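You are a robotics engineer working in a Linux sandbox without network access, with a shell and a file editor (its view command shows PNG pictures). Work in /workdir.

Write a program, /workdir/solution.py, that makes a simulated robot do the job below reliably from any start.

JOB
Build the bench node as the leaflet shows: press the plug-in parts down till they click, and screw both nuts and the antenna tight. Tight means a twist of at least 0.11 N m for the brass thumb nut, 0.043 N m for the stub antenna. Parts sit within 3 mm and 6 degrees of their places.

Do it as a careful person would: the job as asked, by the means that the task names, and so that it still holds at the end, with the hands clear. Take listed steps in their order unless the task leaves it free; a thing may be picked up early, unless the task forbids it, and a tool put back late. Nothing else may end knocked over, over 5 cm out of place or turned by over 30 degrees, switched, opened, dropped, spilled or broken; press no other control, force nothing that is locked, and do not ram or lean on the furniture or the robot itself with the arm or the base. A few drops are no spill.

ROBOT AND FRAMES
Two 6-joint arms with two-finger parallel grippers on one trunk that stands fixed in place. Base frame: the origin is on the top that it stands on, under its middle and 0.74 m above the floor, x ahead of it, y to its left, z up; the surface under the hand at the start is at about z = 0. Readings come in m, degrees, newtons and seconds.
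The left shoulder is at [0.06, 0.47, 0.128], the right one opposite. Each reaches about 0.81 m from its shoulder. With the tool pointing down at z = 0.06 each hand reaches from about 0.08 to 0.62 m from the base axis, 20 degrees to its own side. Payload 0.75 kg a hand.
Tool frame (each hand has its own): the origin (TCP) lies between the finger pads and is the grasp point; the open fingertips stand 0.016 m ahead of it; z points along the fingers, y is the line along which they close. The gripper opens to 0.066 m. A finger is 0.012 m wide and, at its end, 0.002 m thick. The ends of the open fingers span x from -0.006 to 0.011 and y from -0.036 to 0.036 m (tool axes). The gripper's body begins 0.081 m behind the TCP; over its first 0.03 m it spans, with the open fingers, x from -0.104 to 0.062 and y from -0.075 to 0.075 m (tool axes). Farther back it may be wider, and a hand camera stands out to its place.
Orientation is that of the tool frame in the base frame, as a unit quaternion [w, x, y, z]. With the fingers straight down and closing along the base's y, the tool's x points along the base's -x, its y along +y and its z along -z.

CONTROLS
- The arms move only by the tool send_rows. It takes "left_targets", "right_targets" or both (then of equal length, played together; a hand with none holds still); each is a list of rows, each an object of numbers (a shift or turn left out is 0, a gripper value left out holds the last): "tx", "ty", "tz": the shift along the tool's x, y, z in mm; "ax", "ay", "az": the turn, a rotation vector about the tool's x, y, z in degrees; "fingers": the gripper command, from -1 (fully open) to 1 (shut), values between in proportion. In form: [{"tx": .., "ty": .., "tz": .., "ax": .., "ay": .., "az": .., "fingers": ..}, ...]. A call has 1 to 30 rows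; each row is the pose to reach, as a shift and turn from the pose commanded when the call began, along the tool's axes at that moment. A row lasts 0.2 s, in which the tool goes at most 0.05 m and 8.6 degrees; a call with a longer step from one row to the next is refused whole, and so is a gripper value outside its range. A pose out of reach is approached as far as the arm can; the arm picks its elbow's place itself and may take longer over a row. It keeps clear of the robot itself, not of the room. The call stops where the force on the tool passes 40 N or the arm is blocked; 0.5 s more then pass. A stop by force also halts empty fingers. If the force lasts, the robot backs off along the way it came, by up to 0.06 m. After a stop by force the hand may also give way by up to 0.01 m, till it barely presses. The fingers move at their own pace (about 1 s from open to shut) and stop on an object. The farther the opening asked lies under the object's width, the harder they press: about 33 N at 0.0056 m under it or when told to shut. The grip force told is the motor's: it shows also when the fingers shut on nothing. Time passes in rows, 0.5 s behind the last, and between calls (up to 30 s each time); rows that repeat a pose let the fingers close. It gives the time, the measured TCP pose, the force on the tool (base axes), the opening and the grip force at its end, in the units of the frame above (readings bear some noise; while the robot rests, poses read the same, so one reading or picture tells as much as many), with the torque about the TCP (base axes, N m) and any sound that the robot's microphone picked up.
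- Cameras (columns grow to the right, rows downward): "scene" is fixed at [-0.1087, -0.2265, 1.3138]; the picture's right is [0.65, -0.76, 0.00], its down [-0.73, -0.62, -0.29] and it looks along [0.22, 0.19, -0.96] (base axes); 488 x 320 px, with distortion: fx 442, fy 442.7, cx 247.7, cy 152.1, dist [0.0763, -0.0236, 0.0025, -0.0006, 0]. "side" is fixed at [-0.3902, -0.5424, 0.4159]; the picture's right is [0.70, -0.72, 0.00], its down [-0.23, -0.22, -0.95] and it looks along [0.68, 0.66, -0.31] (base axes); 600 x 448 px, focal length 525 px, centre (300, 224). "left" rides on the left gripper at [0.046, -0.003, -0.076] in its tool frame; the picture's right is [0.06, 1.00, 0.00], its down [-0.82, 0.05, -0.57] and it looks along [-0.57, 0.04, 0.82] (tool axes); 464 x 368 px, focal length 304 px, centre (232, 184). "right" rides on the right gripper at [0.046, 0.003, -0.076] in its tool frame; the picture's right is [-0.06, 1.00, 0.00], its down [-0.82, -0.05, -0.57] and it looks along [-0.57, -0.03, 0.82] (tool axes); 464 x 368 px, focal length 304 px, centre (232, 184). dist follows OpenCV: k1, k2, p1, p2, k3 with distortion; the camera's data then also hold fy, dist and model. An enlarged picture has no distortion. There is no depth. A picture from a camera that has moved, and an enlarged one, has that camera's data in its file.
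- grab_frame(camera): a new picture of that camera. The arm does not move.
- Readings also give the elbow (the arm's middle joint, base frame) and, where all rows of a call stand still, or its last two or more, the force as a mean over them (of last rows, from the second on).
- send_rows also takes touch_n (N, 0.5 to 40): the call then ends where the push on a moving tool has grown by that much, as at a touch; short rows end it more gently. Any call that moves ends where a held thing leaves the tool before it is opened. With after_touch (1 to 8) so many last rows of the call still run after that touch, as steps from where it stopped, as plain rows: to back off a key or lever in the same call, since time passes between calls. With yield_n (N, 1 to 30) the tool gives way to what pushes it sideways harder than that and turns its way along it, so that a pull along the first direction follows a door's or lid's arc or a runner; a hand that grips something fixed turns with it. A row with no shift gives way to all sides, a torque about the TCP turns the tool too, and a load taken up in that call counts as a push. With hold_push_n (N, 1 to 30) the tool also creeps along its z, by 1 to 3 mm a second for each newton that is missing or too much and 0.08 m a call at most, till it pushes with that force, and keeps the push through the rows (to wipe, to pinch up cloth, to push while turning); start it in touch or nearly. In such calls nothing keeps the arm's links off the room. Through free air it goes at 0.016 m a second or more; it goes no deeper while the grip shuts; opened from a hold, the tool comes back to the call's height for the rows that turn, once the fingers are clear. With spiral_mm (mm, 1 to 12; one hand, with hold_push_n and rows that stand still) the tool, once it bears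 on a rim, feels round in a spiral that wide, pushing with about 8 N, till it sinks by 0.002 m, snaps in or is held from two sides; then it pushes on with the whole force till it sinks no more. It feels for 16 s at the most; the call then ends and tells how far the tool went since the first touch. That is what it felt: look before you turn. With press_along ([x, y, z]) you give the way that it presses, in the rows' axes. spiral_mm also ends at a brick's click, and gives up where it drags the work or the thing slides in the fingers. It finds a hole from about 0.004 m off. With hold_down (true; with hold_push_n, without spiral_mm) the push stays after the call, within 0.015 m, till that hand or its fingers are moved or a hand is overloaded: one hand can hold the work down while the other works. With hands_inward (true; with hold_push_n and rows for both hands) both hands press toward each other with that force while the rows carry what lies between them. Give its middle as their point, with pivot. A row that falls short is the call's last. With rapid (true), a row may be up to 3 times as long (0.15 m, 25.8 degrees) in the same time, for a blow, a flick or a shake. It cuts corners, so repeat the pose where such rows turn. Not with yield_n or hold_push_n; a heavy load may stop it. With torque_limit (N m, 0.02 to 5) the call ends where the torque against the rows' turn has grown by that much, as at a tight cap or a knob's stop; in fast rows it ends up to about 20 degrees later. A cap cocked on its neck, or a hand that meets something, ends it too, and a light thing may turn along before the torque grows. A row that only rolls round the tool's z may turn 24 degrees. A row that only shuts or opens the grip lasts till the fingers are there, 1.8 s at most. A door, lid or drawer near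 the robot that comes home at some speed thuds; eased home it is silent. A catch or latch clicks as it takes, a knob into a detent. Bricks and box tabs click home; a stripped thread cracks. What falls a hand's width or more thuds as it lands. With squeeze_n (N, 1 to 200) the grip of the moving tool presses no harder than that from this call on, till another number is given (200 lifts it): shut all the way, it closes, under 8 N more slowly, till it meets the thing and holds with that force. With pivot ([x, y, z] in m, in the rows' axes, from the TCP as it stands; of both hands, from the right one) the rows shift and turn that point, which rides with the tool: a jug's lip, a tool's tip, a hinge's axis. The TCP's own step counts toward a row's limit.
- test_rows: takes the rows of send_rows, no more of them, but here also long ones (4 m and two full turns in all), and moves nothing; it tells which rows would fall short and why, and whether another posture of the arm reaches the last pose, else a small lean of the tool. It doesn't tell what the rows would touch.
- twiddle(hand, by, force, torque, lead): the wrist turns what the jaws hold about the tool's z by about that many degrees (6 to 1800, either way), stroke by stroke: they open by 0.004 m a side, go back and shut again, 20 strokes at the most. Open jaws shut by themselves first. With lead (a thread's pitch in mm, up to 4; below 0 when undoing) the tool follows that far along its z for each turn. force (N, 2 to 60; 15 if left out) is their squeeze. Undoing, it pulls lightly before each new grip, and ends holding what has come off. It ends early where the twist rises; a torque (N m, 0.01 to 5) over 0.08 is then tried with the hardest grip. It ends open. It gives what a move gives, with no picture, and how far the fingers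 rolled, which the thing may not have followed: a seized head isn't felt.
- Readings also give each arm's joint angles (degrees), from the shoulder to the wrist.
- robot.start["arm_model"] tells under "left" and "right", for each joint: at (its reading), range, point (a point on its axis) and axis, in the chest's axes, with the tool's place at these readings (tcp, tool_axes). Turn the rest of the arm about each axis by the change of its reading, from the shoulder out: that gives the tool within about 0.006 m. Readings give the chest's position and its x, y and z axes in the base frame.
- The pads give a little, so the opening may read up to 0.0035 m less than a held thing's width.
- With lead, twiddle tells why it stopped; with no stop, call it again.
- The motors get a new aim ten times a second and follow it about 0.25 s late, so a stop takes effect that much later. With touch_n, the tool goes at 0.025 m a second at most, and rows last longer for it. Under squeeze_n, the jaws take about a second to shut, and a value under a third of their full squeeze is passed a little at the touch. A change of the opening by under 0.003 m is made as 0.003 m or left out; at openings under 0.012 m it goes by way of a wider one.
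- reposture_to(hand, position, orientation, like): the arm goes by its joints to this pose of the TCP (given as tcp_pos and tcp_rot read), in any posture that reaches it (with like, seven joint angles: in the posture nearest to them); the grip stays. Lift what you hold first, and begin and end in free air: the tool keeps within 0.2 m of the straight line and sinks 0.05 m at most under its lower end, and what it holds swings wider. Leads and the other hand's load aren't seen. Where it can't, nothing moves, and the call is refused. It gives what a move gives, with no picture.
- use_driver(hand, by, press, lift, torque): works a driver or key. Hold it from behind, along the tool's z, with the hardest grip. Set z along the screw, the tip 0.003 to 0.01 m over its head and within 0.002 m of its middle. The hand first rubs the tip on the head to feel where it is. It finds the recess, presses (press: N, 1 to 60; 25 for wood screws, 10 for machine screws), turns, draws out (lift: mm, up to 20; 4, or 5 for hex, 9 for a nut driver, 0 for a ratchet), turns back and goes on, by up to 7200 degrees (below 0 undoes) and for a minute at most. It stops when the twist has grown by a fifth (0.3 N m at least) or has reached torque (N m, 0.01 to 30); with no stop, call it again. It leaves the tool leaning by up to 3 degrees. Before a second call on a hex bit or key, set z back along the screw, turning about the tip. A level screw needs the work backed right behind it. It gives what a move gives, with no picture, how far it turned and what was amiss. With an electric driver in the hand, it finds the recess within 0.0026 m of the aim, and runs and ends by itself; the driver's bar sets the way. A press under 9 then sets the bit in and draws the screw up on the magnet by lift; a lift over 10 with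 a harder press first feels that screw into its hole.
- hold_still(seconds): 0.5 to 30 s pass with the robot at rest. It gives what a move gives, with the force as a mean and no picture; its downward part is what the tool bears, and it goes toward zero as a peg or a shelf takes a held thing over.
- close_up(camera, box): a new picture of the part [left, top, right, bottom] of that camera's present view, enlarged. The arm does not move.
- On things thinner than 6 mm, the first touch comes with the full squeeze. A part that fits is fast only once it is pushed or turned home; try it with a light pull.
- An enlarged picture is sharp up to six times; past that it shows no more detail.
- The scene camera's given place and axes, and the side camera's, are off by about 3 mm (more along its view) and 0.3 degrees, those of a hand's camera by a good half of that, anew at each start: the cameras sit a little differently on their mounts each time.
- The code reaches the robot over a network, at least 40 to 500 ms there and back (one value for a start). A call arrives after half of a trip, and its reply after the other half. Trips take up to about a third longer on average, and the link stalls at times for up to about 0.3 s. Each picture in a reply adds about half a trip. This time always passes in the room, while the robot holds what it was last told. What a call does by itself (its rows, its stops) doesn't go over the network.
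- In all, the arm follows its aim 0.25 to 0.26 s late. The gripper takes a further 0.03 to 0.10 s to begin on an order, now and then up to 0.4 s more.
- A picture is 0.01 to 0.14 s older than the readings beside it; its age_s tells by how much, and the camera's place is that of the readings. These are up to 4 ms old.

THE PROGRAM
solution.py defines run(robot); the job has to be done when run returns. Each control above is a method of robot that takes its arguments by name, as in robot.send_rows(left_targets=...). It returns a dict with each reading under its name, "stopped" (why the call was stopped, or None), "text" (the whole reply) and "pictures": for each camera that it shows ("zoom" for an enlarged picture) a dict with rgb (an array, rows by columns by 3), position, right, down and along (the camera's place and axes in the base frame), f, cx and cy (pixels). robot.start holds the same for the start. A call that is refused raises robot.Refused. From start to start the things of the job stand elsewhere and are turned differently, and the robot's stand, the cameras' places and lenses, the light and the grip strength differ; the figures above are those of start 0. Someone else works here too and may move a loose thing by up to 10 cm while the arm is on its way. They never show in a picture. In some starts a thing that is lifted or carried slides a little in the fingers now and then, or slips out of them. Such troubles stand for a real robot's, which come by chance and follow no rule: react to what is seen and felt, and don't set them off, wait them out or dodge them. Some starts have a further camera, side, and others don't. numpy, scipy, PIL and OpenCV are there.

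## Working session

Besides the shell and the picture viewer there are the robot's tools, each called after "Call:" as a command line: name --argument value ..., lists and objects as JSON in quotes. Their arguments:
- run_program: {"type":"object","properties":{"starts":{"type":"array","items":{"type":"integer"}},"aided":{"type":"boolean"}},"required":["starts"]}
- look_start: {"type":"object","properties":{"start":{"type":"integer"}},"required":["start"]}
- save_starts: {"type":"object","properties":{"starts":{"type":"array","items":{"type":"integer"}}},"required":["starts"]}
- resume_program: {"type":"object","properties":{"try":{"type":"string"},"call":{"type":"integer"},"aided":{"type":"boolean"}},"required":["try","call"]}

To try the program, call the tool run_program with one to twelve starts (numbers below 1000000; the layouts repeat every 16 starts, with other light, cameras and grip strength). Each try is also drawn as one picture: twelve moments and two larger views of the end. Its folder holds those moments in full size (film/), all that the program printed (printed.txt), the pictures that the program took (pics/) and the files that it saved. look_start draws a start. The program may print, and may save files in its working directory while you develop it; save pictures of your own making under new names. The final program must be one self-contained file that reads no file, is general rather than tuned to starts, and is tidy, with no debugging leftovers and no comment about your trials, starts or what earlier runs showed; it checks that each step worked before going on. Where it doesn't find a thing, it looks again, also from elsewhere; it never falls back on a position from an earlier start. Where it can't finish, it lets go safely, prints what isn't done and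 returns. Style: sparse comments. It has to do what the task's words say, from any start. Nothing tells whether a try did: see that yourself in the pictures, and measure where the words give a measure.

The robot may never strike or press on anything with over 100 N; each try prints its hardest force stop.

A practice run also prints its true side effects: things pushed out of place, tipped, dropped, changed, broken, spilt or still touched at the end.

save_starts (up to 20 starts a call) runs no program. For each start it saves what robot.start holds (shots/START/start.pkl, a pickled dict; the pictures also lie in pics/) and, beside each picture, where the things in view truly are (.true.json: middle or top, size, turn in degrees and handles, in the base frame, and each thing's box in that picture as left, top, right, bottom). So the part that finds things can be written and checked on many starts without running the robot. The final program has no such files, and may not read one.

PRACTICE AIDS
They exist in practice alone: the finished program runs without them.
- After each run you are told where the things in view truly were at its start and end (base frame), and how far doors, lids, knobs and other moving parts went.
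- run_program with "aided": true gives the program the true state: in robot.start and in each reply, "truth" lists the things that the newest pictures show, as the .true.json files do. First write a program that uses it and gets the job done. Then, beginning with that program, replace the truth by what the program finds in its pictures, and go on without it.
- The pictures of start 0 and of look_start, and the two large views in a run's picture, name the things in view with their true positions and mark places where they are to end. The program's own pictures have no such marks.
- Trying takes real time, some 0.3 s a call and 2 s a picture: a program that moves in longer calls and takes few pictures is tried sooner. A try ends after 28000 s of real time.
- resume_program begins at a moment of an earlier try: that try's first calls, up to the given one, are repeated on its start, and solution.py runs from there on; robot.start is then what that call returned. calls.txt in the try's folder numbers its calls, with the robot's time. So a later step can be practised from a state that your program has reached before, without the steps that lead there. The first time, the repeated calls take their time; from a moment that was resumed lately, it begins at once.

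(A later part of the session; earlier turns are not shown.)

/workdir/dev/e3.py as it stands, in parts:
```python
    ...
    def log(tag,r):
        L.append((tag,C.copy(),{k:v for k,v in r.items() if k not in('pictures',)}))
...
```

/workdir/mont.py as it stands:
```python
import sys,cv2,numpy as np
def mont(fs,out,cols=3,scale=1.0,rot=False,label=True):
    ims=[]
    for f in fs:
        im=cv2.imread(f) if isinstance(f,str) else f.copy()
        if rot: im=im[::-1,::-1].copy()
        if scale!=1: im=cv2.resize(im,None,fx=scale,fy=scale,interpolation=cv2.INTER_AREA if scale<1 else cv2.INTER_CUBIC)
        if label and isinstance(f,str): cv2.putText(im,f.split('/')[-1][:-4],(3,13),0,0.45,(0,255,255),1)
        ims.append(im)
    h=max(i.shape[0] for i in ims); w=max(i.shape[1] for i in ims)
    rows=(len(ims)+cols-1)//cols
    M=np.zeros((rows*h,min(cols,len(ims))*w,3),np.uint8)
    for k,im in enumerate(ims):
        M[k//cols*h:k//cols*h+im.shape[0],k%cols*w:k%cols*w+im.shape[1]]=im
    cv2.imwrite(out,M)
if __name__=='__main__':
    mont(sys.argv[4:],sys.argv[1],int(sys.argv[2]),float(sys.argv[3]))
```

```bash
cd /workdir; ls -l --time-style=full-iso runs/*/film.png | tail -4; ls runs/005*; python3 - <<'E'
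import pickle,glob,numpy as np
np.set_printoptions(precision=1,suppress=True,linewidth=200)
Ls=[pickle.load(open(f,'rb')) for f in sorted(glob.glob('runs/00[5-8]*/log.pkl'))[:2]]
for a in zip(*Ls):
    print(a[0][0],*[f"{r['time']:.1f} {(C[:3,3]-L[2][1][:3,3])*1000} err {(np.array(r['right_tcp_pos'])-C[:3,3])*1000} F{np.array(r['right_force'])} |" for (tag,C,r),L in zip(a,Ls)])
E
```

```text
-rw-r--r-- 1 agent agent 1156354 1970-01-01 00:00:00.000000000 +0000 runs/005_start0/film.png
-rw-r--r-- 1 agent agent 1238309 1970-01-01 00:00:00.000000000 +0000 runs/005_start1/film.png
-rw-r--r-- 1 agent agent 1271314 1970-01-01 00:00:00.000000000 +0000 runs/005_start2/film.png
-rw-r--r-- 1 agent agent 1407708 1970-01-01 00:00:00.000000000 +0000 runs/005_start3/film.png
runs/005_start0:
calls.txt
film
film.png
log.pkl
pics
printed.txt
solution.py

runs/005_start1:
calls.txt
film
film.png
log.pkl
pics
printed.txt
solution.py

runs/005_start2:
calls.txt
film
film.png
log.pkl
pics
printed.txt
solution.py

runs/005_start3:
calls.txt
film
film.png
log.pkl
pics
printed.txt
solution.py
start 0.0 [80.5 20.8 79.3] err [0. 0. 0.] F[-0.8 -0.2 -0.7] | 0.0 [80.6 20.5 79.2] err [0. 0. 0.] F[ 0.1 -0.1 -0.8] |
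wait 1.6 [80.5 20.8 79.3] err [-0.3  0.3  0.2] F[-1.9 -1.5 -1.2] | 1.6 [80.6 20.5 79.2] err [-0.1  0.  -0.1] F[0.5 1.4 0. ] |
big 3.0 [0. 0. 0.] err [ 2.7  0.5 -4.7] F[3.5 5.1 0.4] | 3.1 [0. 0. 0.] err [ 2.9  0.3 -1. ] F[4.6 1.3 1.9] |
wait 4.1 [0. 0. 0.] err [ 1.8 -0.5 -5.4] F[4.  4.7 1.6] | 4.3 [0. 0. 0.] err [ 2.1 -0.3 -2.3] F[4.4 1.3 1.9] |
wait 5.2 [0. 0. 0.] err [ 1.6 -0.6 -5.4] F[3.2 5.4 0.9] | 5.5 [0. 0. 0.] err [ 1.9 -0.3 -2.4] F[4.  1.3 1. ] |
wait 6.4 [0. 0. 0.] err [ 1.5 -0.7 -5.4] F[2.9 4.6 0.6] | 6.7 [0. 0. 0.] err [ 1.7 -0.3 -2.5] F[3.7 1.5 0.9] |
wait 7.5 [0. 0. 0.] err [ 1.4 -0.8 -5.4] F[3.  4.7 0. ] | 7.9 [0. 0. 0.] err [ 1.6 -0.3 -2.6] F[3.8 1.4 1.2] |
wait 10.1 [0. 0. 0.] err [ 1.2 -0.9 -5.2] F[ 2.3  3.6 -0.8] | 10.6 [0. 0. 0.] err [ 1.1 -0.3 -2.9] F[3.9 1.7 0.7] |
wait 14.7 [0. 0. 0.] err [ 0.9 -1.1 -4.8] F[ 1.5  3.4 -0.3] | 15.3 [0. 0. 0.] err [ 0.8 -0.3 -2.9] F[3.1 1.1 0.3] |
step0 15.6 [-1.  0.  0.] err [ 1.9 -1.1 -4.7] F[ 2.5  2.1 -0.7] | 16.2 [-1.  0.  0.] err [ 1.8 -0.3 -2.9] F[ 3.8 -0.3  0.1] |
step0 16.4 [-2.  0.  0.] err [ 2.  -0.4 -4.8] F[3.7 5.6 1.2] | 17.2 [-2.  0.  0.] err [ 1.9 -0.5 -2.6] F[4.7 1.1 2. ] |
step0 17.2 [-3.  0.  0.] err [ 2.  -0.1 -4.9] F[3.1 4.  1.2] | 18.1 [-3.  0.  0.] err [ 2.5 -0.  -2.7] F[3.3 0.9 1.4] |
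step0 18.0 [-2.  0.  0.] err [ 0.9 -0.2 -4.9] F[2.  3.4 1.2] | 18.9 [-2.  0.  0.] err [ 1.3  0.3 -2.7] F[ 2.9  0.5 -0.1] |
step0 18.9 [-1.  0.  0.] err [-0.2 -0.2 -4.8] F[ 0.9  2.6 -1.6] | 19.8 [-1.  0.  0.] err [ 0.3  0.4 -2.7] F[ 0.9 -0.1 -0.8] |
step0 19.7 [0. 0. 0.] err [-1.1 -0.2 -4.7] F[ 0.1  0.  -2.6] | 20.7 [0. 0. 0.] err [-0.7  0.4 -2.5] F[ 0.8  0.6 -0.9] |
step0 20.5 [ 1. -0. -0.] err [-1.1 -0.6 -4.6] F[-0.7 -0.8 -1.2] | 21.6 [ 1. -0. -0.] err [-1.6  0.4 -2.4] F[ 0.3  0.1 -0.9] |
step0 21.3 [ 2. -0. -0.] err [-1.9 -0.6 -4.3] F[-0.8 -1.5 -1.8] | 22.5 [ 2. -0. -0.] err [-2.5  0.2 -2.1] F[-0.6  0.6 -1.5] |
step0 22.1 [ 1.7 -0.  -0. ] err [-1.5 -0.5 -4.1] F[-1.3 -1.1 -2. ] | 23.4 [ 1.7 -0.  -0. ] err [-1.8  0.4 -2.1] F[-0.8 -0.2 -0.7] |
step0 22.9 [ 1.4 -0.  -0. ] err [-1.3 -0.6 -4. ] F[-0.6 -0.6 -1.8] | 24.2 [ 1.4 -0.  -0. ] err [-1.3  0.5 -1.9] F[-0.7  0.1 -1.1] |
wait 24.6 [ 1.4 -0.  -0. ] err [-1.2 -0.5 -3.7] F[ 1.   1.  -0.9] | 26.0 [ 1.4 -0.  -0. ] err [-1.1  0.5 -1.7] F[ 0.2  0.1 -1. ] |
step1 25.4 [ 1.4  1.  -0. ] err [-1.1 -1.4 -3.5] F[ 0.1 -1.2 -1.8] | 26.8 [ 1.4  1.  -0. ] err [-1.  -0.4 -1.5] F[ 0.2 -0.2  0.2] |
step1 26.2 [ 1.4  2.  -0. ] err [-0.8 -1.9 -3. ] F[-2.3 -2.8 -2.6] | 27.7 [ 1.4  2.  -0. ] err [-1.6 -0.7 -1.3] F[-0.6 -1.5 -1. ] |
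step1 27.1 [ 1.4  3.  -0. ] err [-1.3 -2.4 -2.6] F[-1.2 -1.7 -2.5] | 28.6 [ 1.4  3.  -0. ] err [-1.5 -0.9 -1.1] F[-0.2  0.   0. ] |
step1 27.9 [ 1.4  2.  -0. ] err [-1.3 -1.2 -2.5] F[-0.4 -1.4 -1.1] | 29.5 [ 1.4  2.  -0. ] err [-1.5  0.1 -1. ] F[-0.4  0.9 -0.4] |
step1 28.7 [ 1.4  1.  -0. ] err [-1.3 -0.2 -2.4] F[0.5 1.3 0. ] | 30.4 [ 1.4  1.  -0. ] err [-1.4  1.1 -1. ] F[-0.4  0.   0.3] |
step1 29.6 [ 1.4 -0.  -0. ] err [-0.9  0.6 -2.3] F[-0.1  1.5 -0.5] | 31.3 [ 1.4 -0.  -0. ] err [-1.1  1.3 -1. ] F[ 0.7 -0.4  0.2] |
step1 30.4 [ 1.4 -1.   0. ] err [-0.8  1.4 -2.3] F[2.2 3.6 0.7] | 32.2 [ 1.4 -1.  -0. ] err [-0.8  1.4 -1.1] F[-0.6  0.  -0.5] |
step1 31.2 [ 1.4 -2.   0. ] err [-0.7  1.7 -2.8] F[2.6 3.4 0.6] | 33.1 [ 1.4 -2.   0. ] err [-0.4  1.1 -1.3] F[ 1.   1.2 -0.2] |
step1 32.0 [ 1.4 -1.7  0. ] err [-0.6  1.  -3. ] F[2.6 4.4 0.7] | 34.0 [ 1.4 -1.7 -0. ] err [-0.3  0.7 -1.3] F[1.6 0.5 0.4] |
step1 32.9 [ 1.4 -1.4  0. ] err [-0.6  0.6 -3. ] F[1.9 3.  0.2] | 34.9 [ 1.4 -1.4 -0. ] err [-0.4  0.4 -1.3] F[0.7 0.3 0.8] |
wait 34.5 [ 1.4 -1.4  0. ] err [-0.7  0.4 -3.1] F[ 1.4  2.9 -0.9] | 36.6 [ 1.4 -1.4 -0. ] err [-0.4  0.4 -1.3] F[2.  1.1 1. ] |
step2 35.3 [ 1.4 -1.4 -1. ] err [-0.7  0.4 -2. ] F[0.6 2.3 0.5] | 37.5 [ 1.4 -1.4 -1. ] err [-0.5  0.4 -0.3] F[1.8 1.5 1.3] |
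step2 36.1 [ 1.4 -1.4 -2. ] err [-0.5  0.7 -1. ] F[1.6 1.1 0.9] | 38.4 [ 1.4 -1.4 -2. ] err [-0.4  0.4  0.6] F[1.9 1.1 1.3] |
step2 36.9 [ 1.4 -1.4 -3. ] err [-0.1  1.  -0.2] F[2.7 3.  1.2] | 39.3 [ 1.4 -1.4 -3. ] err [-0.   0.4  1.5] F[3.6 0.9 1.5] |
step2 37.8 [ 1.4 -1.4 -2. ] err [-0.1  0.9 -1.3] F[ 0.7  1.9 -0.1] | 40.2 [ 1.4 -1.4 -2. ] err [-0.1  0.4  0.4] F[ 3.  -0.1  1.9] |
step2 38.6 [ 1.4 -1.4 -1. ] err [-0.2  0.8 -2.3] F[ 0.4  2.1 -0.9] | 41.1 [ 1.4 -1.4 -1. ] err [-0.2  0.4 -0.8] F[2.1 0.2 0.2] |
step2 39.4 [ 1.4 -1.4  0. ] err [-0.2  0.7 -3.2] F[ 0.1  1.  -1. ] | 42.0 [ 1.4 -1.4 -0. ] err [-0.3  0.4 -1.8] F[1.1 0.4 0.3] |
step2 40.2 [ 1.4 -1.4  1. ] err [-0.3  0.5 -4.2] F[ 0.6  0.8 -2.1] | 42.9 [ 1.4 -1.4  1. ] err [-0.9  0.1 -2.4] F[-1.4  0.  -2.2] |
step2 41.0 [ 1.4 -1.4  2. ] err [-0.6 -0.1 -5. ] F[-0.4  0.3 -1.4] | 43.8 [ 1.4 -1.4  2. ] err [-1.4 -0.1 -3.1] F[-1.2 -1.2 -3.5] |
step2 41.9 [ 1.4 -1.4  1.7] err [-0.8 -0.5 -4.5] F[-1.1 -1.  -2.5] | 44.6 [ 1.4 -1.4  1.7] err [-1.2 -0.1 -2.7] F[-1.3  0.4 -2.6] |
step2 42.7 [ 1.4 -1.4  1.4] err [-0.7 -0.5 -4. ] F[-0.6  0.7 -1.2] | 45.5 [ 1.4 -1.4  1.4] err [-1.1 -0.1 -2.2] F[ 0.4 -0.4 -0.8] |
wait 44.3 [ 1.4 -1.4  1.4] err [-0.5 -0.4 -3.6] F[ 0.   0.6 -1.5] | 47.2 [ 1.4 -1.4  1.4] err [-1. -0. -2.] F[ 0.5 -0.5 -0.6] |
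```

```bash
cd /workdir; python3 - <<'E'
import cv2,glob,json
from mont import mont
mont([f'shots/{s}/pics/000_scene.png' for s in range(16)],'/tmp/m.png',4,0.95,label=False)
for s in range(16):
    j=json.load(open(f'shots/{s}/pics/000_scene.json')); l=json.load(open(f'shots/{s}/pics/000_left.json')); r=json.load(open(f'shots/{s}/pics/000_right.json'))
    print(s,j['position'],j['along'],j['f'],j.get('dist'),l['f'],r['f'],l.get('dist'),cv2.imread(f'shots/{s}/pics/000_scene.png').shape,cv2.imread(f'shots/{s}/pics/000_left.png').shape)
E
```

```text
0 [-0.1087, -0.2265, 1.3138] [0.22, 0.1859, -0.9576] 442.0 [0.0763, -0.0236, 0.0025, -0.0006, 0] 303.6 303.6 None (320, 488, 3) (368, 464, 3)
1 [0.0005, 0.1751, 1.2952] [0.2102, -0.2024, -0.9565] 442.0 [0.0763, -0.0236, 0.0025, -0.0006, 0] 303.6 303.6 None (320, 488, 3) (368, 464, 3)
2 [0.1252, 0.0759, 1.036] [0.1337, -0.183, -0.974] 421.5 [0.0763, -0.0236, 0.0025, -0.0006, 0] 303.6 303.6 None (320, 488, 3) (368, 464, 3)
3 [-0.3883, -0.5413, 0.5233] [0.6552, 0.5782, -0.4862] 442.0 [0.0763, -0.0236, 0.0025, -0.0006, 0] 303.6 303.6 None (320, 488, 3) (368, 464, 3)
4 [-0.0542, 0.3598, 1.0658] [0.2359, -0.4481, -0.8623] 442.0 [0.0763, -0.0236, 0.0025, -0.0006, 0] 303.6 303.6 None (320, 488, 3) (368, 464, 3)
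5 [-0.0009, -0.0336, 1.1137] [0.156, 0.0189, -0.9876] 342.4 [0.0763, -0.0236, 0.0025, -0.0006, 0] 303.6 303.6 None (320, 488, 3) (368, 464, 3)
6 [0.1092, -0.31, 0.9788] [0.1594, 0.1736, -0.9718] 353.7 [0.0763, -0.0236, 0.0025, -0.0006, 0] 303.6 303.6 None (320, 488, 3) (368, 464, 3)
7 [-0.1248, 0.3758, 0.882] [0.3492, -0.5429, -0.7638] 407.0 [0.0763, -0.0236, 0.0025, -0.0006, 0] 303.6 303.6 None (320, 488, 3) (368, 464, 3)
8 [-0.1358, 0.1521, 1.0662] [0.4299, -0.0743, -0.8998] 439.2 [0.0763, -0.0236, 0.0025, -0.0006, 0] 303.6 303.6 None (320, 488, 3) (368, 464, 3)
9 [-0.0431, 0.216, 0.9413] [0.3319, -0.2891, -0.8979] 412.3 [0.0763, -0.0236, 0.0025, -0.0006, 0] 303.6 303.6 None (320, 488, 3) (368, 464, 3)
10 [-0.0168, -0.0968, 0.9651] [0.3063, 0.0745, -0.949] 401.3 [0.0763, -0.0236, 0.0025, -0.0006, 0] 303.6 303.6 None (320, 488, 3) (368, 464, 3)
11 [-0.212, -0.0726, 1.0899] [0.3536, 0.0484, -0.9341] 353.9 [0.0763, -0.0236, 0.0025, -0.0006, 0] 303.6 303.6 None (320, 488, 3) (368, 464, 3)
12 [-0.0451, 0.045, 1.0449] [0.2314, -0.3247, -0.9171] 442.0 [0.0763, -0.0236, 0.0025, -0.0006, 0] 303.6 303.6 None (320, 488, 3) (368, 464, 3)
13 [-0.0149, -0.3781, 0.9796] [0.2236, 0.3129, -0.9231] 421.7 [0.0763, -0.0236, 0.0025, -0.0006, 0] 303.6 303.6 None (320, 488, 3) (368, 464, 3)
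14 [-0.0681, 0.0571, 0.9475] [0.397, -0.1251, -0.9092] 410.6 [0.0763, -0.0236, 0.0025, -0.0006, 0] 303.6 303.6 None (320, 488, 3) (368, 464, 3)
15 [-0.2808, -0.5016, 0.8089] [0.5757, 0.4636, -0.6735] 406.7 [0.0763, -0.0236, 0.0025, -0.0006, 0] 303.6 303.6 None (320, 488, 3) (368, 464, 3)
```

View /tmp/m.png

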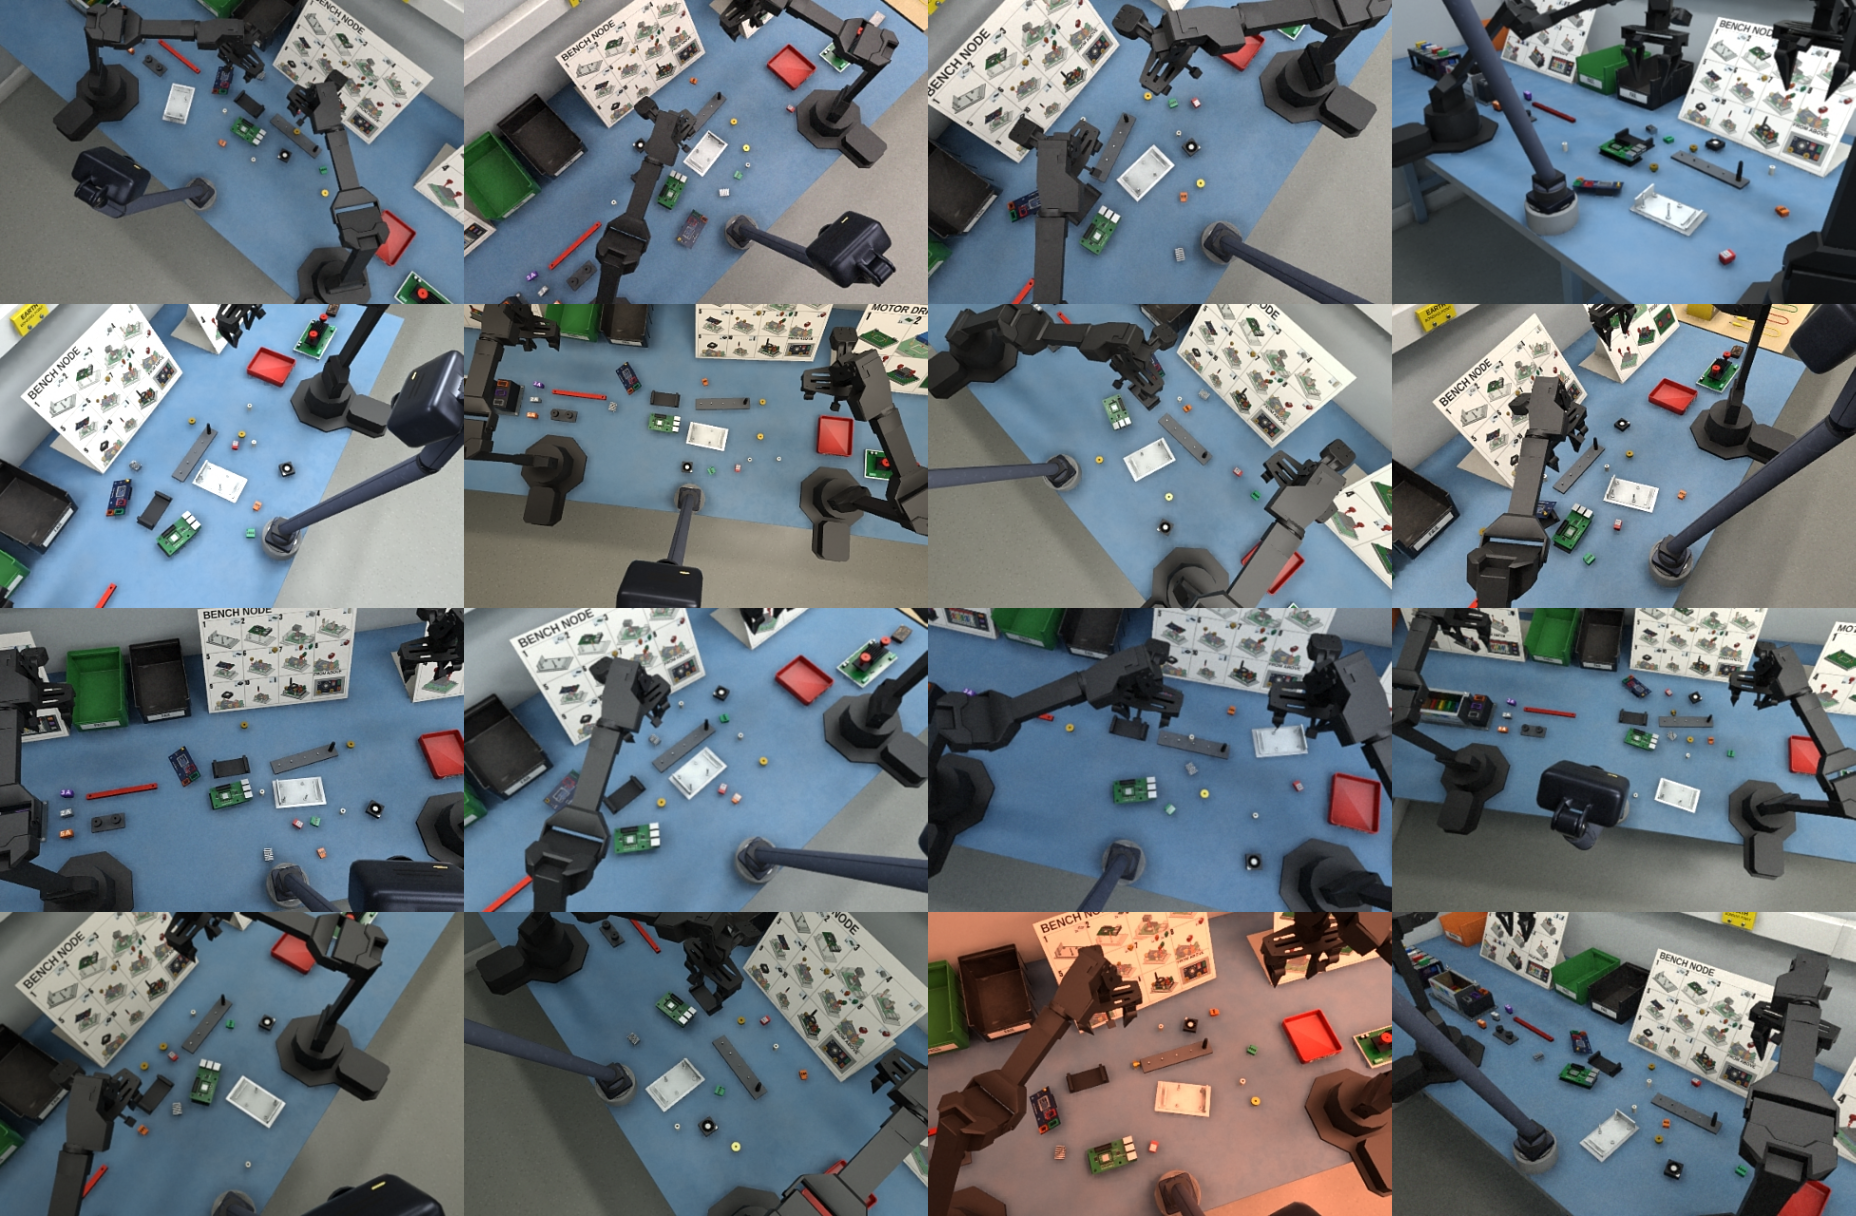

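```bash
cd /workdir; cat > dev/kin0.py <<'E'
import numpy as np
from scipy.spatial.transform import Rotation as Rot
np.set_printoptions(precision=3, suppress=True, linewidth=200)
def rv(v): return Rot.from_rotvec(np.radians(v)).as_matrix()
def rvec(R): return np.degrees(Rot.from_matrix(R).as_rotvec())
def pose(R=np.eye(3), p=(0,0,0)):
    T=np.eye(4); T[:3,:3]=R; T[:3,3]=p; return T
def inv(T): return pose(T[:3,:3].T, -T[:3,:3].T@T[:3,3])
SIDE={'left':1,'right':-1}
AX=np.array([[0,0,1],[0,1,0],[0,1,0],[1,0,0],[0,1,0],[1,0,0.]])
LINK=np.array([[0,0,0],[59.55,0,300],[200,0,0],[100,0,0],[104.7,0,0],[95,0,0]])
TOOL=np.array([[0,0,1],[0,1,0],[-1,0,0.]])
def chain(h,q):
    p=np.array([60,470*SIDE[h],128.]); R=np.eye(3); P=[];A=[]
    for j in range(6):
        P.append(p);A.append(R@AX[j])
        R=R@rv(AX[j]*(q[j]-(90 if j==2 else 0)))
        p=p+R@LINK[j]
    return pose(R@TOOL,p),np.array(P),np.array(A)
def jac(h,q):
    T,P,A=chain(h,q)
    return np.r_[np.cross(A,T[:3,3]-P).T,A.T]
def qread(h,r):
    q=np.array(r[h+'_joint angles'])[[0,1,3,4,5,6]].astype(float)
    if h=='left': q[[0,3,5]]*=-1
    return q
def Tread(h,r):
    q=r[h+'_tcp_rot']
    return pose(Rot.from_quat([q[1],q[2],q[3],q[0]]).as_matrix(), np.array(r[h+'_tcp_pos'])*1000)
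def ikn(h,T,q):
    q=q.copy()
    for i in range(8):
        U=chain(h,q)[0]
        e=np.r_[T[:3,3]-U[:3,3],np.radians(rvec(T[:3,:3]@U[:3,:3].T))]
        q+=np.degrees(np.linalg.solve(jac(h,q),e))
    return q
E
python3 - <<'E'
import sys; sys.path.insert(0,'dev')
from kin0 import *
import pickle,glob
for s in range(0,16,3):
    d=pickle.load(open(f'shots/{s}/start.pkl','rb'))
    for h in SIDE:
        q=np.array(d['arm_model'][h]['at'])[[0,1,3,4,5,6]]
        if h=='left': q[[0,3,5]]*=-1
        T,P,A=chain(h,q); U=Tread(h,d)
        print(s,h,q,U[:3,3],T[:3,3]-U[:3,3],rvec(T[:3,:3]@U[:3,:3].T),P[2]-np.array(d[h+'_elbow'])*1000)
for f in sorted(glob.glob('runs/005*/log.pkl')):
    L=pickle.load(open(f,'rb'));h='right'
    E=[];TA=[];Q=[]
    for tag,C,r in L[2:]:
        C=C.copy();C[:3,3]*=1000
        q=ikn(h,Tread(h,r),qread(h,r)); qc=ikn(h,C,q)
        tau=jac(h,q).T@np.r_[np.array(r[h+'_force'])/1000,r[h+'_wrist_torque']]
        E.append(qc-q);TA.append(tau);Q.append(q)
    E=np.array(E);TA=np.array(TA)
    print(f,q)
    for j in range(6):
        k=np.polyfit(np.radians(E[:,j]),TA[:,j],1)
        print(j,'k',k,'e range',E[:,j].min().round(2),E[:,j].max().round(2),'tau',TA[:,j].min().round(2),TA[:,j].max().round(2),'res',np.std(TA[:,j]-np.polyval(k,np.radians(E[:,j]))).round(3))
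E
```

```text
0 left [-51.74  16.24  71.37   0.04  93.18 -51.63] [331.6 126.2 212.3] [-0.232 -0.081 -0.095] [ 0.072 -0.     0.006] [0.556 0.229 0.376]
0 right [52.   17.31 69.78  0.   93.66 51.93] [ 332.8 -120.9  212.2] [0.009 0.079 0.041] [-0.018  0.119  0.069] [-0.042  0.04  -0.406]
3 left [-64.44  48.99  14.98  -0.06 116.77 -64.37] [289.8 -10.3 211.9] [-0.242 -0.117 -0.01 ] [ 0.071  0.025 -0.097] [-0.568 -0.376 -0.079]
3 right [28.66 -8.01 93.56 -0.07 95.06 28.54] [ 335.8 -319.5  256.9] [-0.036 -0.051  0.059] [-0.01   0.044 -0.   ] [-0.038  0.233  0.571]
6 left [-64.5   50.88  11.69  -0.13 118.22 -64.39] [289.4 -11.8 209.6] [ 0.063 -0.207  0.002] [-0.025 -0.013 -0.056] [ 0.376 -0.088  0.084]
6 right [  8.72 -11.48 101.01  -0.11  90.86   8.55] [ 354.  -425.2  236.7] [-0.097 -0.109 -0.084] [0.062 0.025 0.054] [-0.334 -0.105 -0.35 ]
9 left [-56.16  42.23  28.35   0.02 110.17 -56.07] [353.   33.2 210. ] [-0.004 -0.094  0.176] [ 0.06  -0.055 -0.084] [-0.061 -0.199  0.012]
9 right [ 29.32  -6.29  82.93  -0.05 103.79  29.11] [ 336.4 -314.8  302.1] [-0.182 -0.261  0.245] [ 0.091  0.008 -0.031] [ 0.051 -0.21  -0.182]
12 left [-63.91  41.07  30.52  -0.06 109.33 -63.8 ] [290.2  -0.1 210.1] [-0.182 -0.081  0.019] [-0.001  0.113 -0.014] [ 0.323 -0.432  0.149]
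12 right [ 14.85  -6.76  83.03  -0.11 104.27  14.61] [ 363.3 -389.8  304.3] [-0.303 -0.246  0.137] [-0.011  0.037 -0.016] [ 0.027  0.106 -0.076]
15 left [ 0.12 -3.12 83.77 -0.09 99.98  0.16] [396.8 470.7 280. ] [ 0.152 -0.303 -0.152] [ 0.024  0.057 -0.055] [ 0.033  0.09  -0.104]
15 right [ 17.13 -10.05  90.29   0.08 100.22  16.87] [ 347.3 -381.   285.2] [-0.366 -0.276 -0.248] [ 0.055  0.119 -0.07 ] [ 0.105 -0.149 -0.211]
runs/005_start0/log.pkl [59.432  7.253 99.751 -0.09  74.274 59.686]
0 k [-21.106  -0.008] e range -0.24 0.35 tau -0.42 0.3 res 0.175
1 k [42.052  0.637] e range -1.19 0.09 tau -0.47 0.93 res 0.339
2 k [-190.26   -0.45] e range -0.65 0.65 tau -2.11 1.68 res 0.495
3 k [28.915  0.029] e range -0.11 0.09 tau -0.19 0.2 res 0.101
4 k [91.104 -0.293] e range -0.44 0.44 tau -1.17 0.62 res 0.383
5 k [-1.611  0.003] e range -0.48 0.25 tau -0.03 0.06 res 0.02
runs/005_start1/log.pkl [ 21.558 -18.171 112.017  -0.109  86.813  21.565]
0 k [-15.404  -0.039] e range -0.34 0.32 tau -0.45 0.23 res 0.137
1 k [2.218 0.159] e range -0.86 0.31 tau -0.14 0.63 res 0.178
2 k [-134.851   -0.769] e range -0.63 0.57 tau -1.55 1.23 res 0.304
3 k [31.708 -0.018] e range -0.1 0.06 tau -0.33 0.2 res 0.114
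4 k [70.121 -0.424] e range -0.2 0.44 tau -0.85 0.29 res 0.305
5 k [-1.264 -0.002] e range -0.34 0.42 tau -0.06 0.04 res 0.025
runs/005_start2/log.pkl [ 58.623 -11.282 105.143  -0.207  87.356  58.52 ]
0 k [-39.986  -0.246] e range -0.56 -0.11 tau -0.38 0.44 res 0.183
1 k [24.135  0.418] e range -1.08 0.14 tau -0.33 0.72 res 0.258
2 k [-168.116   -0.365] e range -0.48 0.49 tau -1.55 1.07 res 0.471
3 k [ 5.243 -0.035] e range 0.23 0.41 tau -0.31 0.3 res 0.145
4 k [31.561 -0.257] e range -0.37 0.2 tau -0.83 0.31 res 0.317
5 k [-3.625 -0.021] e range -0.64 -0.15 tau -0.06 0.07 res 0.022
runs/005_start3/log.pkl [ 33.171 -22.498 122.182  -0.037  80.888  33.178]
0 k [-31.021   0.046] e range -0.27 0.5 tau -0.4 0.36 res 0.136
1 k [10.62   0.066] e range -0.67 0.54 tau -0.32 0.46 res 0.172
2 k [-125.174   -0.351] e range -0.55 0.56 tau -1.43 0.85 res 0.305
3 k [44.048  0.036] e range -0.16 0.0 tau -0.36 0.3 res 0.154
4 k [20.143 -0.185] e range -0.29 0.46 tau -0.73 0.43 res 0.306
5 k [-2.765  0.003] e range -0.38 0.43 tau -0.04 0.07 res 0.021
```

```bash
cd /workdir; python3 - <<'E'
import sys; sys.path.insert(0,'dev')
from kin0 import *
np.set_printoptions(precision=2)
import pickle,glob
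for f in sorted(glob.glob('runs/005*/log.pkl'))[:1]:
    L=pickle.load(open(f,'rb'));h='right'
    q0=None
    for tag,C,r in L[2:]:
        C=C.copy();C[:3,3]*=1000
        q=ikn(h,Tread(h,r),qread(h,r)); qc=ikn(h,C,q)
        if q0 is None: q0=qc
        print(tag,'c',qc-q0,'q',q-q0,'e',qc-q,'F',r[h+'_force'],r[h+'_wrist_torque'])
E
```

```text
big c [0. 0. 0. 0. 0. 0.] q [-0.35  1.19 -0.65  0.09  0.44 -0.15] e [ 0.35 -1.19  0.65 -0.09 -0.44  0.15] F [3.5, 5.1, 0.4] [-0.07, 0.09, -0.01]
wait c [ 0. -0.  0. -0.  0. -0.] q [-0.31  1.   -0.25  0.09  0.23 -0.11] e [ 0.31 -1.    0.25 -0.09 -0.23  0.11] F [4.0, 4.7, 1.6] [-0.11, 0.09, -0.02]
wait c [ 0. -0.  0. -0.  0.  0.] q [-0.29  0.96 -0.2   0.09  0.22 -0.09] e [ 0.29 -0.96  0.2  -0.09 -0.22  0.09] F [3.2, 5.4, 0.9] [-0.09, 0.08, 0.01]
wait c [ 0. -0.  0. -0.  0. -0.] q [-0.29  0.94 -0.17  0.09  0.21 -0.09] e [ 0.29 -0.94  0.17 -0.09 -0.21  0.09] F [2.9, 4.6, 0.6] [-0.08, 0.08, 0.03]
wait c [ 0. -0.  0. -0.  0.  0.] q [-0.28  0.91 -0.14  0.09  0.2  -0.08] e [ 0.28 -0.91  0.14 -0.09 -0.2   0.08] F [3.0, 4.7, 0.0] [-0.09, 0.09, 0.0]
wait c [ 0. -0.  0. -0.  0. -0.] q [-0.27  0.87 -0.12  0.09  0.23 -0.18] e [ 0.27 -0.87  0.12 -0.09 -0.23  0.18] F [2.3, 3.6, -0.8] [-0.04, 0.1, 0.0]
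wait c [ 0.  0.  0. -0.  0.  0.] q [-0.22  0.69  0.04  0.05  0.09 -0.12] e [ 0.22 -0.69 -0.04 -0.05 -0.09  0.12] F [1.5, 3.4, -0.3] [-0.05, 0.05, -0.03]
step0 c [ 0.13 -0.09  0.12  0.   -0.03  0.13] q [-0.22  0.68  0.03  0.05  0.11 -0.12] e [ 0.35 -0.78  0.09 -0.04 -0.14  0.25] F [2.5, 2.1, -0.7] [-0.01, 0.03, 0.02]
step0 c [ 0.26 -0.18  0.24  0.   -0.06  0.26] q [-0.05  0.72  0.01  0.05  0.1   0.16] e [ 0.31 -0.9   0.23 -0.05 -0.16  0.1 ] F [3.7, 5.6, 1.2] [-0.13, 0.1, -0.01]
step0 c [ 0.39 -0.27  0.36  0.   -0.09  0.39] q [0.1  0.68 0.08 0.06 0.07 0.31] e [ 0.29 -0.95  0.28 -0.05 -0.15  0.08] F [3.1, 4.0, 1.2] [-0.11, 0.1, 0.01]
step0 c [ 0.26 -0.18  0.24  0.   -0.06  0.26] q [0.1  0.65 0.11 0.06 0.06 0.32] e [ 0.16 -0.83  0.13 -0.05 -0.12 -0.06] F [2.0, 3.4, 1.2] [-0.11, 0.1, 0.0]
step0 c [ 0.13 -0.09  0.12  0.   -0.03  0.13] q [0.12 0.64 0.11 0.06 0.07 0.33] e [ 0.01 -0.73  0.01 -0.05 -0.1  -0.2 ] F [0.9, 2.6, -1.6] [0.04, 0.02, -0.04]
step0 c [ 0. -0.  0. -0.  0.  0.] q [ 0.07  0.58  0.17  0.11 -0.02  0.27] e [-0.07 -0.58 -0.17 -0.11  0.02 -0.27] F [0.1, 0.0, -2.6] [0.04, -0.05, 0.01]
step0 c [-0.13  0.09 -0.12 -0.    0.03 -0.13] q [-0.    0.63  0.08 -0.05  0.05  0.24] e [-0.12 -0.54 -0.2   0.05 -0.02 -0.37] F [-0.7, -0.8, -1.2] [0.02, 0.02, -0.01]
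step0 c [-0.26  0.18 -0.24 -0.    0.06 -0.26] q [-0.03  0.63  0.02 -0.05  0.11  0.21] e [-0.23 -0.45 -0.26  0.05 -0.06 -0.47] F [-0.8, -1.5, -1.8] [0.02, 0.01, -0.04]
step0 c [-0.22  0.16 -0.21 -0.    0.05 -0.22] q [-0.07  0.58  0.05  0.01  0.04  0.16] e [-0.15 -0.43 -0.25 -0.01  0.01 -0.38] F [-1.3, -1.1, -2.0] [0.03, 0.0, -0.06]
step0 c [-0.18  0.13 -0.17 -0.    0.04 -0.18] q [-0.06  0.55  0.07  0.01  0.05  0.17] e [-0.12 -0.42 -0.24 -0.01 -0.01 -0.35] F [-0.6, -0.6, -1.8] [0.03, 0.03, 0.0]
wait c [-0.18  0.13 -0.17 -0.    0.04 -0.18] q [-0.01  0.52  0.04 -0.09  0.04  0.24] e [-0.17 -0.39 -0.21  0.09 -0.   -0.42] F [1.0, 1.0, -0.9] [-0.02, 0.03, -0.04]
step1 c [-0.1   0.28 -0.37 -0.    0.09 -0.1 ] q [-0.05  0.47  0.07 -0.03 -0.03  0.19] e [-0.05 -0.19 -0.44  0.03  0.12 -0.29] F [0.1, -1.2, -1.8] [0.03, -0.01, -0.01]
step1 c [-0.03  0.44 -0.58 -0.    0.14 -0.03] q [-0.05  0.55 -0.14 -0.03  0.1   0.19] e [ 0.02 -0.11 -0.45  0.03  0.05 -0.22] F [-2.3, -2.8, -2.6] [0.07, -0.05, 0.01]
step1 c [ 0.05  0.59 -0.79  0.    0.19  0.05] q [ 0.02  0.5  -0.13  0.03  0.04  0.24] e [ 0.02  0.09 -0.65 -0.03  0.15 -0.2 ] F [-1.2, -1.7, -2.5] [0.1, -0.06, -0.02]
step1 c [-0.03  0.44 -0.58 -0.    0.14 -0.03] q [ 0.04  0.52 -0.2   0.03  0.09  0.26] e [-0.07 -0.09 -0.38 -0.03  0.05 -0.29] F [-0.4, -1.4, -1.1] [0.04, 0.0, 0.01]
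step1 c [-0.1   0.28 -0.37 -0.    0.09 -0.1 ] q [ 0.04  0.52 -0.21  0.03  0.11  0.26] e [-0.14 -0.24 -0.16 -0.03 -0.02 -0.36] F [0.5, 1.3, 0.0] [0.05, 0.05, -0.05]
step1 c [-0.18  0.13 -0.17 -0.    0.04 -0.18] q [-0.03  0.52 -0.23  0.03  0.13  0.19] e [-0.15 -0.39  0.06 -0.03 -0.09 -0.37] F [-0.1, 1.5, -0.5] [0.03, 0.02, -0.02]
step1 c [-0.26 -0.03  0.04 -0.   -0.01 -0.26] q [-0.06  0.5  -0.2   0.03  0.12  0.16] e [-0.2  -0.52  0.24 -0.03 -0.13 -0.42] F [2.2, 3.6, 0.7] [-0.02, 0.03, -0.01]
step1 c [-0.33 -0.18  0.24 -0.   -0.06 -0.33] q [-0.09  0.49 -0.09 -0.03  0.11  0.15] e [-0.24 -0.67  0.33  0.03 -0.17 -0.48] F [2.6, 3.4, 0.6] [-0.07, 0.04, 0.01]
step1 c [-0.31 -0.14  0.18 -0.   -0.04 -0.31] q [-0.14  0.45  0.01 -0.04  0.06  0.1 ] e [-0.17 -0.58  0.17  0.03 -0.1  -0.41] F [2.6, 4.4, 0.7] [-0.08, 0.02, 0.02]
step1 c [-0.29 -0.09  0.12 -0.   -0.03 -0.29] q [-0.14  0.43  0.03 -0.04  0.05  0.1 ] e [-0.14 -0.52  0.09  0.03 -0.08 -0.38] F [1.9, 3.0, 0.2] [-0.03, 0.03, 0.01]
wait c [-0.29 -0.09  0.12 -0.   -0.03 -0.29] q [-0.15  0.4   0.09 -0.04  0.02  0.09] e [-0.14 -0.48  0.02  0.03 -0.05 -0.38] F [1.4, 2.9, -0.9] [-0.03, 0.02, 0.0]
step2 c [-0.29 -0.04  0.25 -0.   -0.21 -0.29] q [-0.15  0.39  0.08 -0.04  0.04  0.09] e [-0.14 -0.43  0.17  0.03 -0.25 -0.38] F [0.6, 2.3, 0.5] [-0.09, 0.09, -0.01]
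step2 c [-0.29  0.02  0.38 -0.   -0.39 -0.29] q [-0.18  0.39  0.08  0.02 -0.06  0.04] e [-0.11 -0.38  0.3  -0.03 -0.34 -0.33] F [1.6, 1.1, 0.9] [-0.1, 0.06, -0.02]
step2 c [-0.29  0.07  0.51 -0.   -0.57 -0.29] q [-0.19  0.39  0.12 -0.02 -0.25  0.05] e [-0.1  -0.32  0.39  0.02 -0.32 -0.33] F [2.7, 3.0, 1.2] [-0.13, 0.05, -0.04]
step2 c [-0.29  0.02  0.38 -0.   -0.39 -0.29] q [-0.19  0.38  0.15 -0.02 -0.28  0.04] e [-0.09 -0.36  0.22  0.02 -0.12 -0.33] F [0.7, 1.9, -0.1] [-0.03, 0.05, 0.0]
step2 c [-0.29 -0.04  0.25 -0.   -0.21 -0.29] q [-0.19  0.35  0.19 -0.02 -0.28  0.05] e [-0.1  -0.39  0.06  0.02  0.07 -0.33] F [0.4, 2.1, -0.9] [0.08, 0.0, 0.0]
step2 c [-0.29 -0.09  0.12 -0.   -0.03 -0.29] q [-0.2   0.33  0.19 -0.02 -0.27  0.04] e [-0.09 -0.42 -0.08  0.02  0.24 -0.32] F [0.1, 1.0, -1.0] [0.06, 0.0, -0.02]
step2 c [-0.29 -0.14 -0.01 -0.    0.15 -0.29] q [-0.2   0.29  0.25 -0.02 -0.28  0.04] e [-0.09 -0.43 -0.26  0.02  0.44 -0.32] F [0.6, 0.8, -2.1] [0.13, -0.08, -0.01]
step2 c [-0.29 -0.19 -0.14 -0.    0.34 -0.29] q [-0.2   0.32  0.17 -0.04  0.02  0.04] e [-0.09 -0.51 -0.32  0.03  0.32 -0.33] F [-0.4, 0.3, -1.4] [0.1, -0.06, 0.02]
step2 c [-0.29 -0.18 -0.11 -0.    0.28 -0.29] q [-0.22  0.33  0.12  0.    0.21  0.  ] e [-0.06 -0.51 -0.23 -0.01  0.07 -0.29] F [-1.1, -1.0, -2.5] [0.07, 0.05, -0.02]
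step2 c [-0.29 -0.16 -0.07 -0.    0.23 -0.29] q [-0.18  0.29  0.13 -0.1   0.18  0.07] e [-0.1  -0.45 -0.2   0.09  0.04 -0.36] F [-0.6, 0.7, -1.2] [0.03, -0.01, -0.03]
wait c [-0.29 -0.16 -0.07 -0.    0.23 -0.29] q [-0.2   0.3   0.04 -0.1   0.27  0.05] e [-0.08 -0.46 -0.1   0.09 -0.04 -0.34] F [0.0, 0.6, -1.5] [0.05, 0.03, -0.01]
```

```bash
cd /workdir; python3 - <<'E'
import json,glob,collections
S=collections.defaultdict(list)
for s in range(16):
    seen=set()
    for f in glob.glob(f'shots/{s}/pics/*.true.json'):
        for t in json.load(open(f))['things']:
            k=(t['name'],tuple(t['centre']))
            if k in seen: continue
            seen.add(k); S[t['name']].append((s,t))
for n,l in S.items():
    s,t=l[0]; print(n,len(l),{k:v for k,v in t.items() if k not in('box','name')})
    if n in('bench leaflet','scrap tray') or 'bin' in n: print([(s,t['centre'],t['yaw']) for s,t in l])
E
python3 - <<'E'
import sys; sys.path.insert(0,'/workdir')
import cv2,json,numpy as np
from mont import mont
out=[]
for s in (5,8,10,12,14,2):
    j=json.load(open(f'/workdir/shots/{s}/pics/000_scene.json')); im=cv2.imread(f'/workdir/shots/{s}/pics/000_scene.png')
    X,Y=np.meshgrid(np.arange(700,-100,-2.),np.arange(600,-600,-2.),indexing='ij')
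    P=np.stack([X,Y,0*X],-1)/1000-j['position']; q=P@np.array([j['right'],j['down'],j['along']]).T
    x=q[...,0]/q[...,2];y=q[...,1]/q[...,2];r2=x*x+y*y;k=1+j['dist'][0]*r2+j['dist'][1]*r2*r2
    o=cv2.remap(im,(x*k*j['f']+j['cx']).astype('f4'),(y*k*j['f']+j['cy']).astype('f4'),cv2.INTER_LINEAR)
    for x in range(0,700,100): cv2.line(o,(0,(700-x)//2),(600,(700-x)//2),(0,255,255) if x==500 else (90,90,90),1)
    for y in range(-500,600,100): cv2.line(o,((600-y)//2,0),((600-y)//2,400),(0,255,255) if y==0 else (90,90,90),1)
    out.append(o)
mont(out,'/tmp/m.png',3)
E
```

```text
node chassis 16 {'centre': [0.186, 0.263, 0.021], 'size': [0.136, 0.08, 0.043], 'yaw': 28.0, 'tilt': 0, 'foot_top_z': [0.0, 0.043]}
computer board 16 {'centre': [0.255, 0.019, 0.031], 'size': [0.105, 0.058, 0.017], 'yaw': -84.0, 'tilt': 0, 'foot_top_z': [0.022, 0.039]}
controller board 16 {'centre': [0.345, 0.203, 0.008], 'size': [0.104, 0.058, 0.032], 'yaw': -153.0, 'tilt': 21, 'foot_top_z': [-0.017, 0.033]}
nylon spacer 32 {'centre': [0.194, -0.054, 0.01], 'size': [0.012, 0.012, 0.02], 'yaw': -73.0, 'tilt': 0, 'foot_top_z': [0.0, 0.02]}
chip cooler 16 {'centre': [0.442, 0.116, 0.008], 'size': [0.028, 0.02, 0.016], 'yaw': -161.0, 'tilt': 0, 'foot_top_z': [0.0, 0.016]}
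brass thumb nut 32 {'centre': [0.257, -0.292, 0.008], 'size': [0.02, 0.02, 0.015], 'yaw': 80.0, 'tilt': 0, 'foot_top_z': [0.0, 0.015]}
four-pole plug 16 {'centre': [0.315, -0.246, 0.006], 'size': [0.012, 0.022, 0.022], 'yaw': -124.0, 'tilt': 90, 'foot_top_z': [0.0, 0.012]}
three-pole plug 16 {'centre': [0.174, 0.061, 0.006], 'size': [0.012, 0.017, 0.022], 'yaw': 102.0, 'tilt': 90, 'foot_top_z': [0.0, 0.012]}
radio module 16 {'centre': [0.423, -0.058, 0.01], 'size': [0.016, 0.024, 0.019], 'yaw': 108.0, 'tilt': 0, 'foot_top_z': [0.0, 0.019]}
clip-in fan 16 {'centre': [0.271, -0.121, 0.01], 'size': [0.036, 0.036, 0.019], 'yaw': 102.0, 'tilt': 0, 'foot_top_z': [0.0, 0.019]}
stub antenna 16 {'centre': [0.348, -0.184, 0.033], 'size': [0.012, 0.012, 0.049], 'yaw': 88.0, 'tilt': 0, 'foot_top_z': [0.008, 0.057]}
board rest 20 {'centre': [0.335, 0.08, 0.011], 'size': [0.102, 0.048, 0.022], 'yaw': -90.0, 'tilt': 0, 'foot_top_z': [0.0, 0.022]}
peg block 11 {'centre': [0.35, -0.106, 0.008], 'size': [0.192, 0.04, 0.016], 'yaw': -92.0, 'tilt': 0, 'foot_top_z': [0.0, 0.016]}
grey fuse carrier 4 {'centre': [0.275, 0.52, 0.013], 'size': [0.028, 0.015, 0.026], 'yaw': -84.0, 'tilt': 0, 'foot_top_z': [0.0, 0.026]}
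locking bar 5 {'centre': [0.315, 0.38, 0.006], 'size': [0.186, 0.014, 0.011], 'yaw': -90.0, 'tilt': 0, 'foot_top_z': [0.0, 0.011]}
knurled nut 3 {'centre': [0.235, 0.444, 0.019], 'size': [0.024, 0.024, 0.022], 'yaw': 90.0, 'tilt': 0, 'foot_top_z': [0.008, 0.03]}
purple fuse carrier 4 {'centre': [0.331, 0.57, 0.013], 'size': [0.028, 0.015, 0.026], 'yaw': -99.0, 'tilt': 0, 'foot_top_z': [0.0, 0.026]}
bench node leaflet 1 {'centre': [0.595, -0.075, 0.133], 'size': [0.42, 0.193, 0.265], 'yaw': -82.0, 'tilt': 0, 'foot_top_z': [0.0, 0.265]}
```

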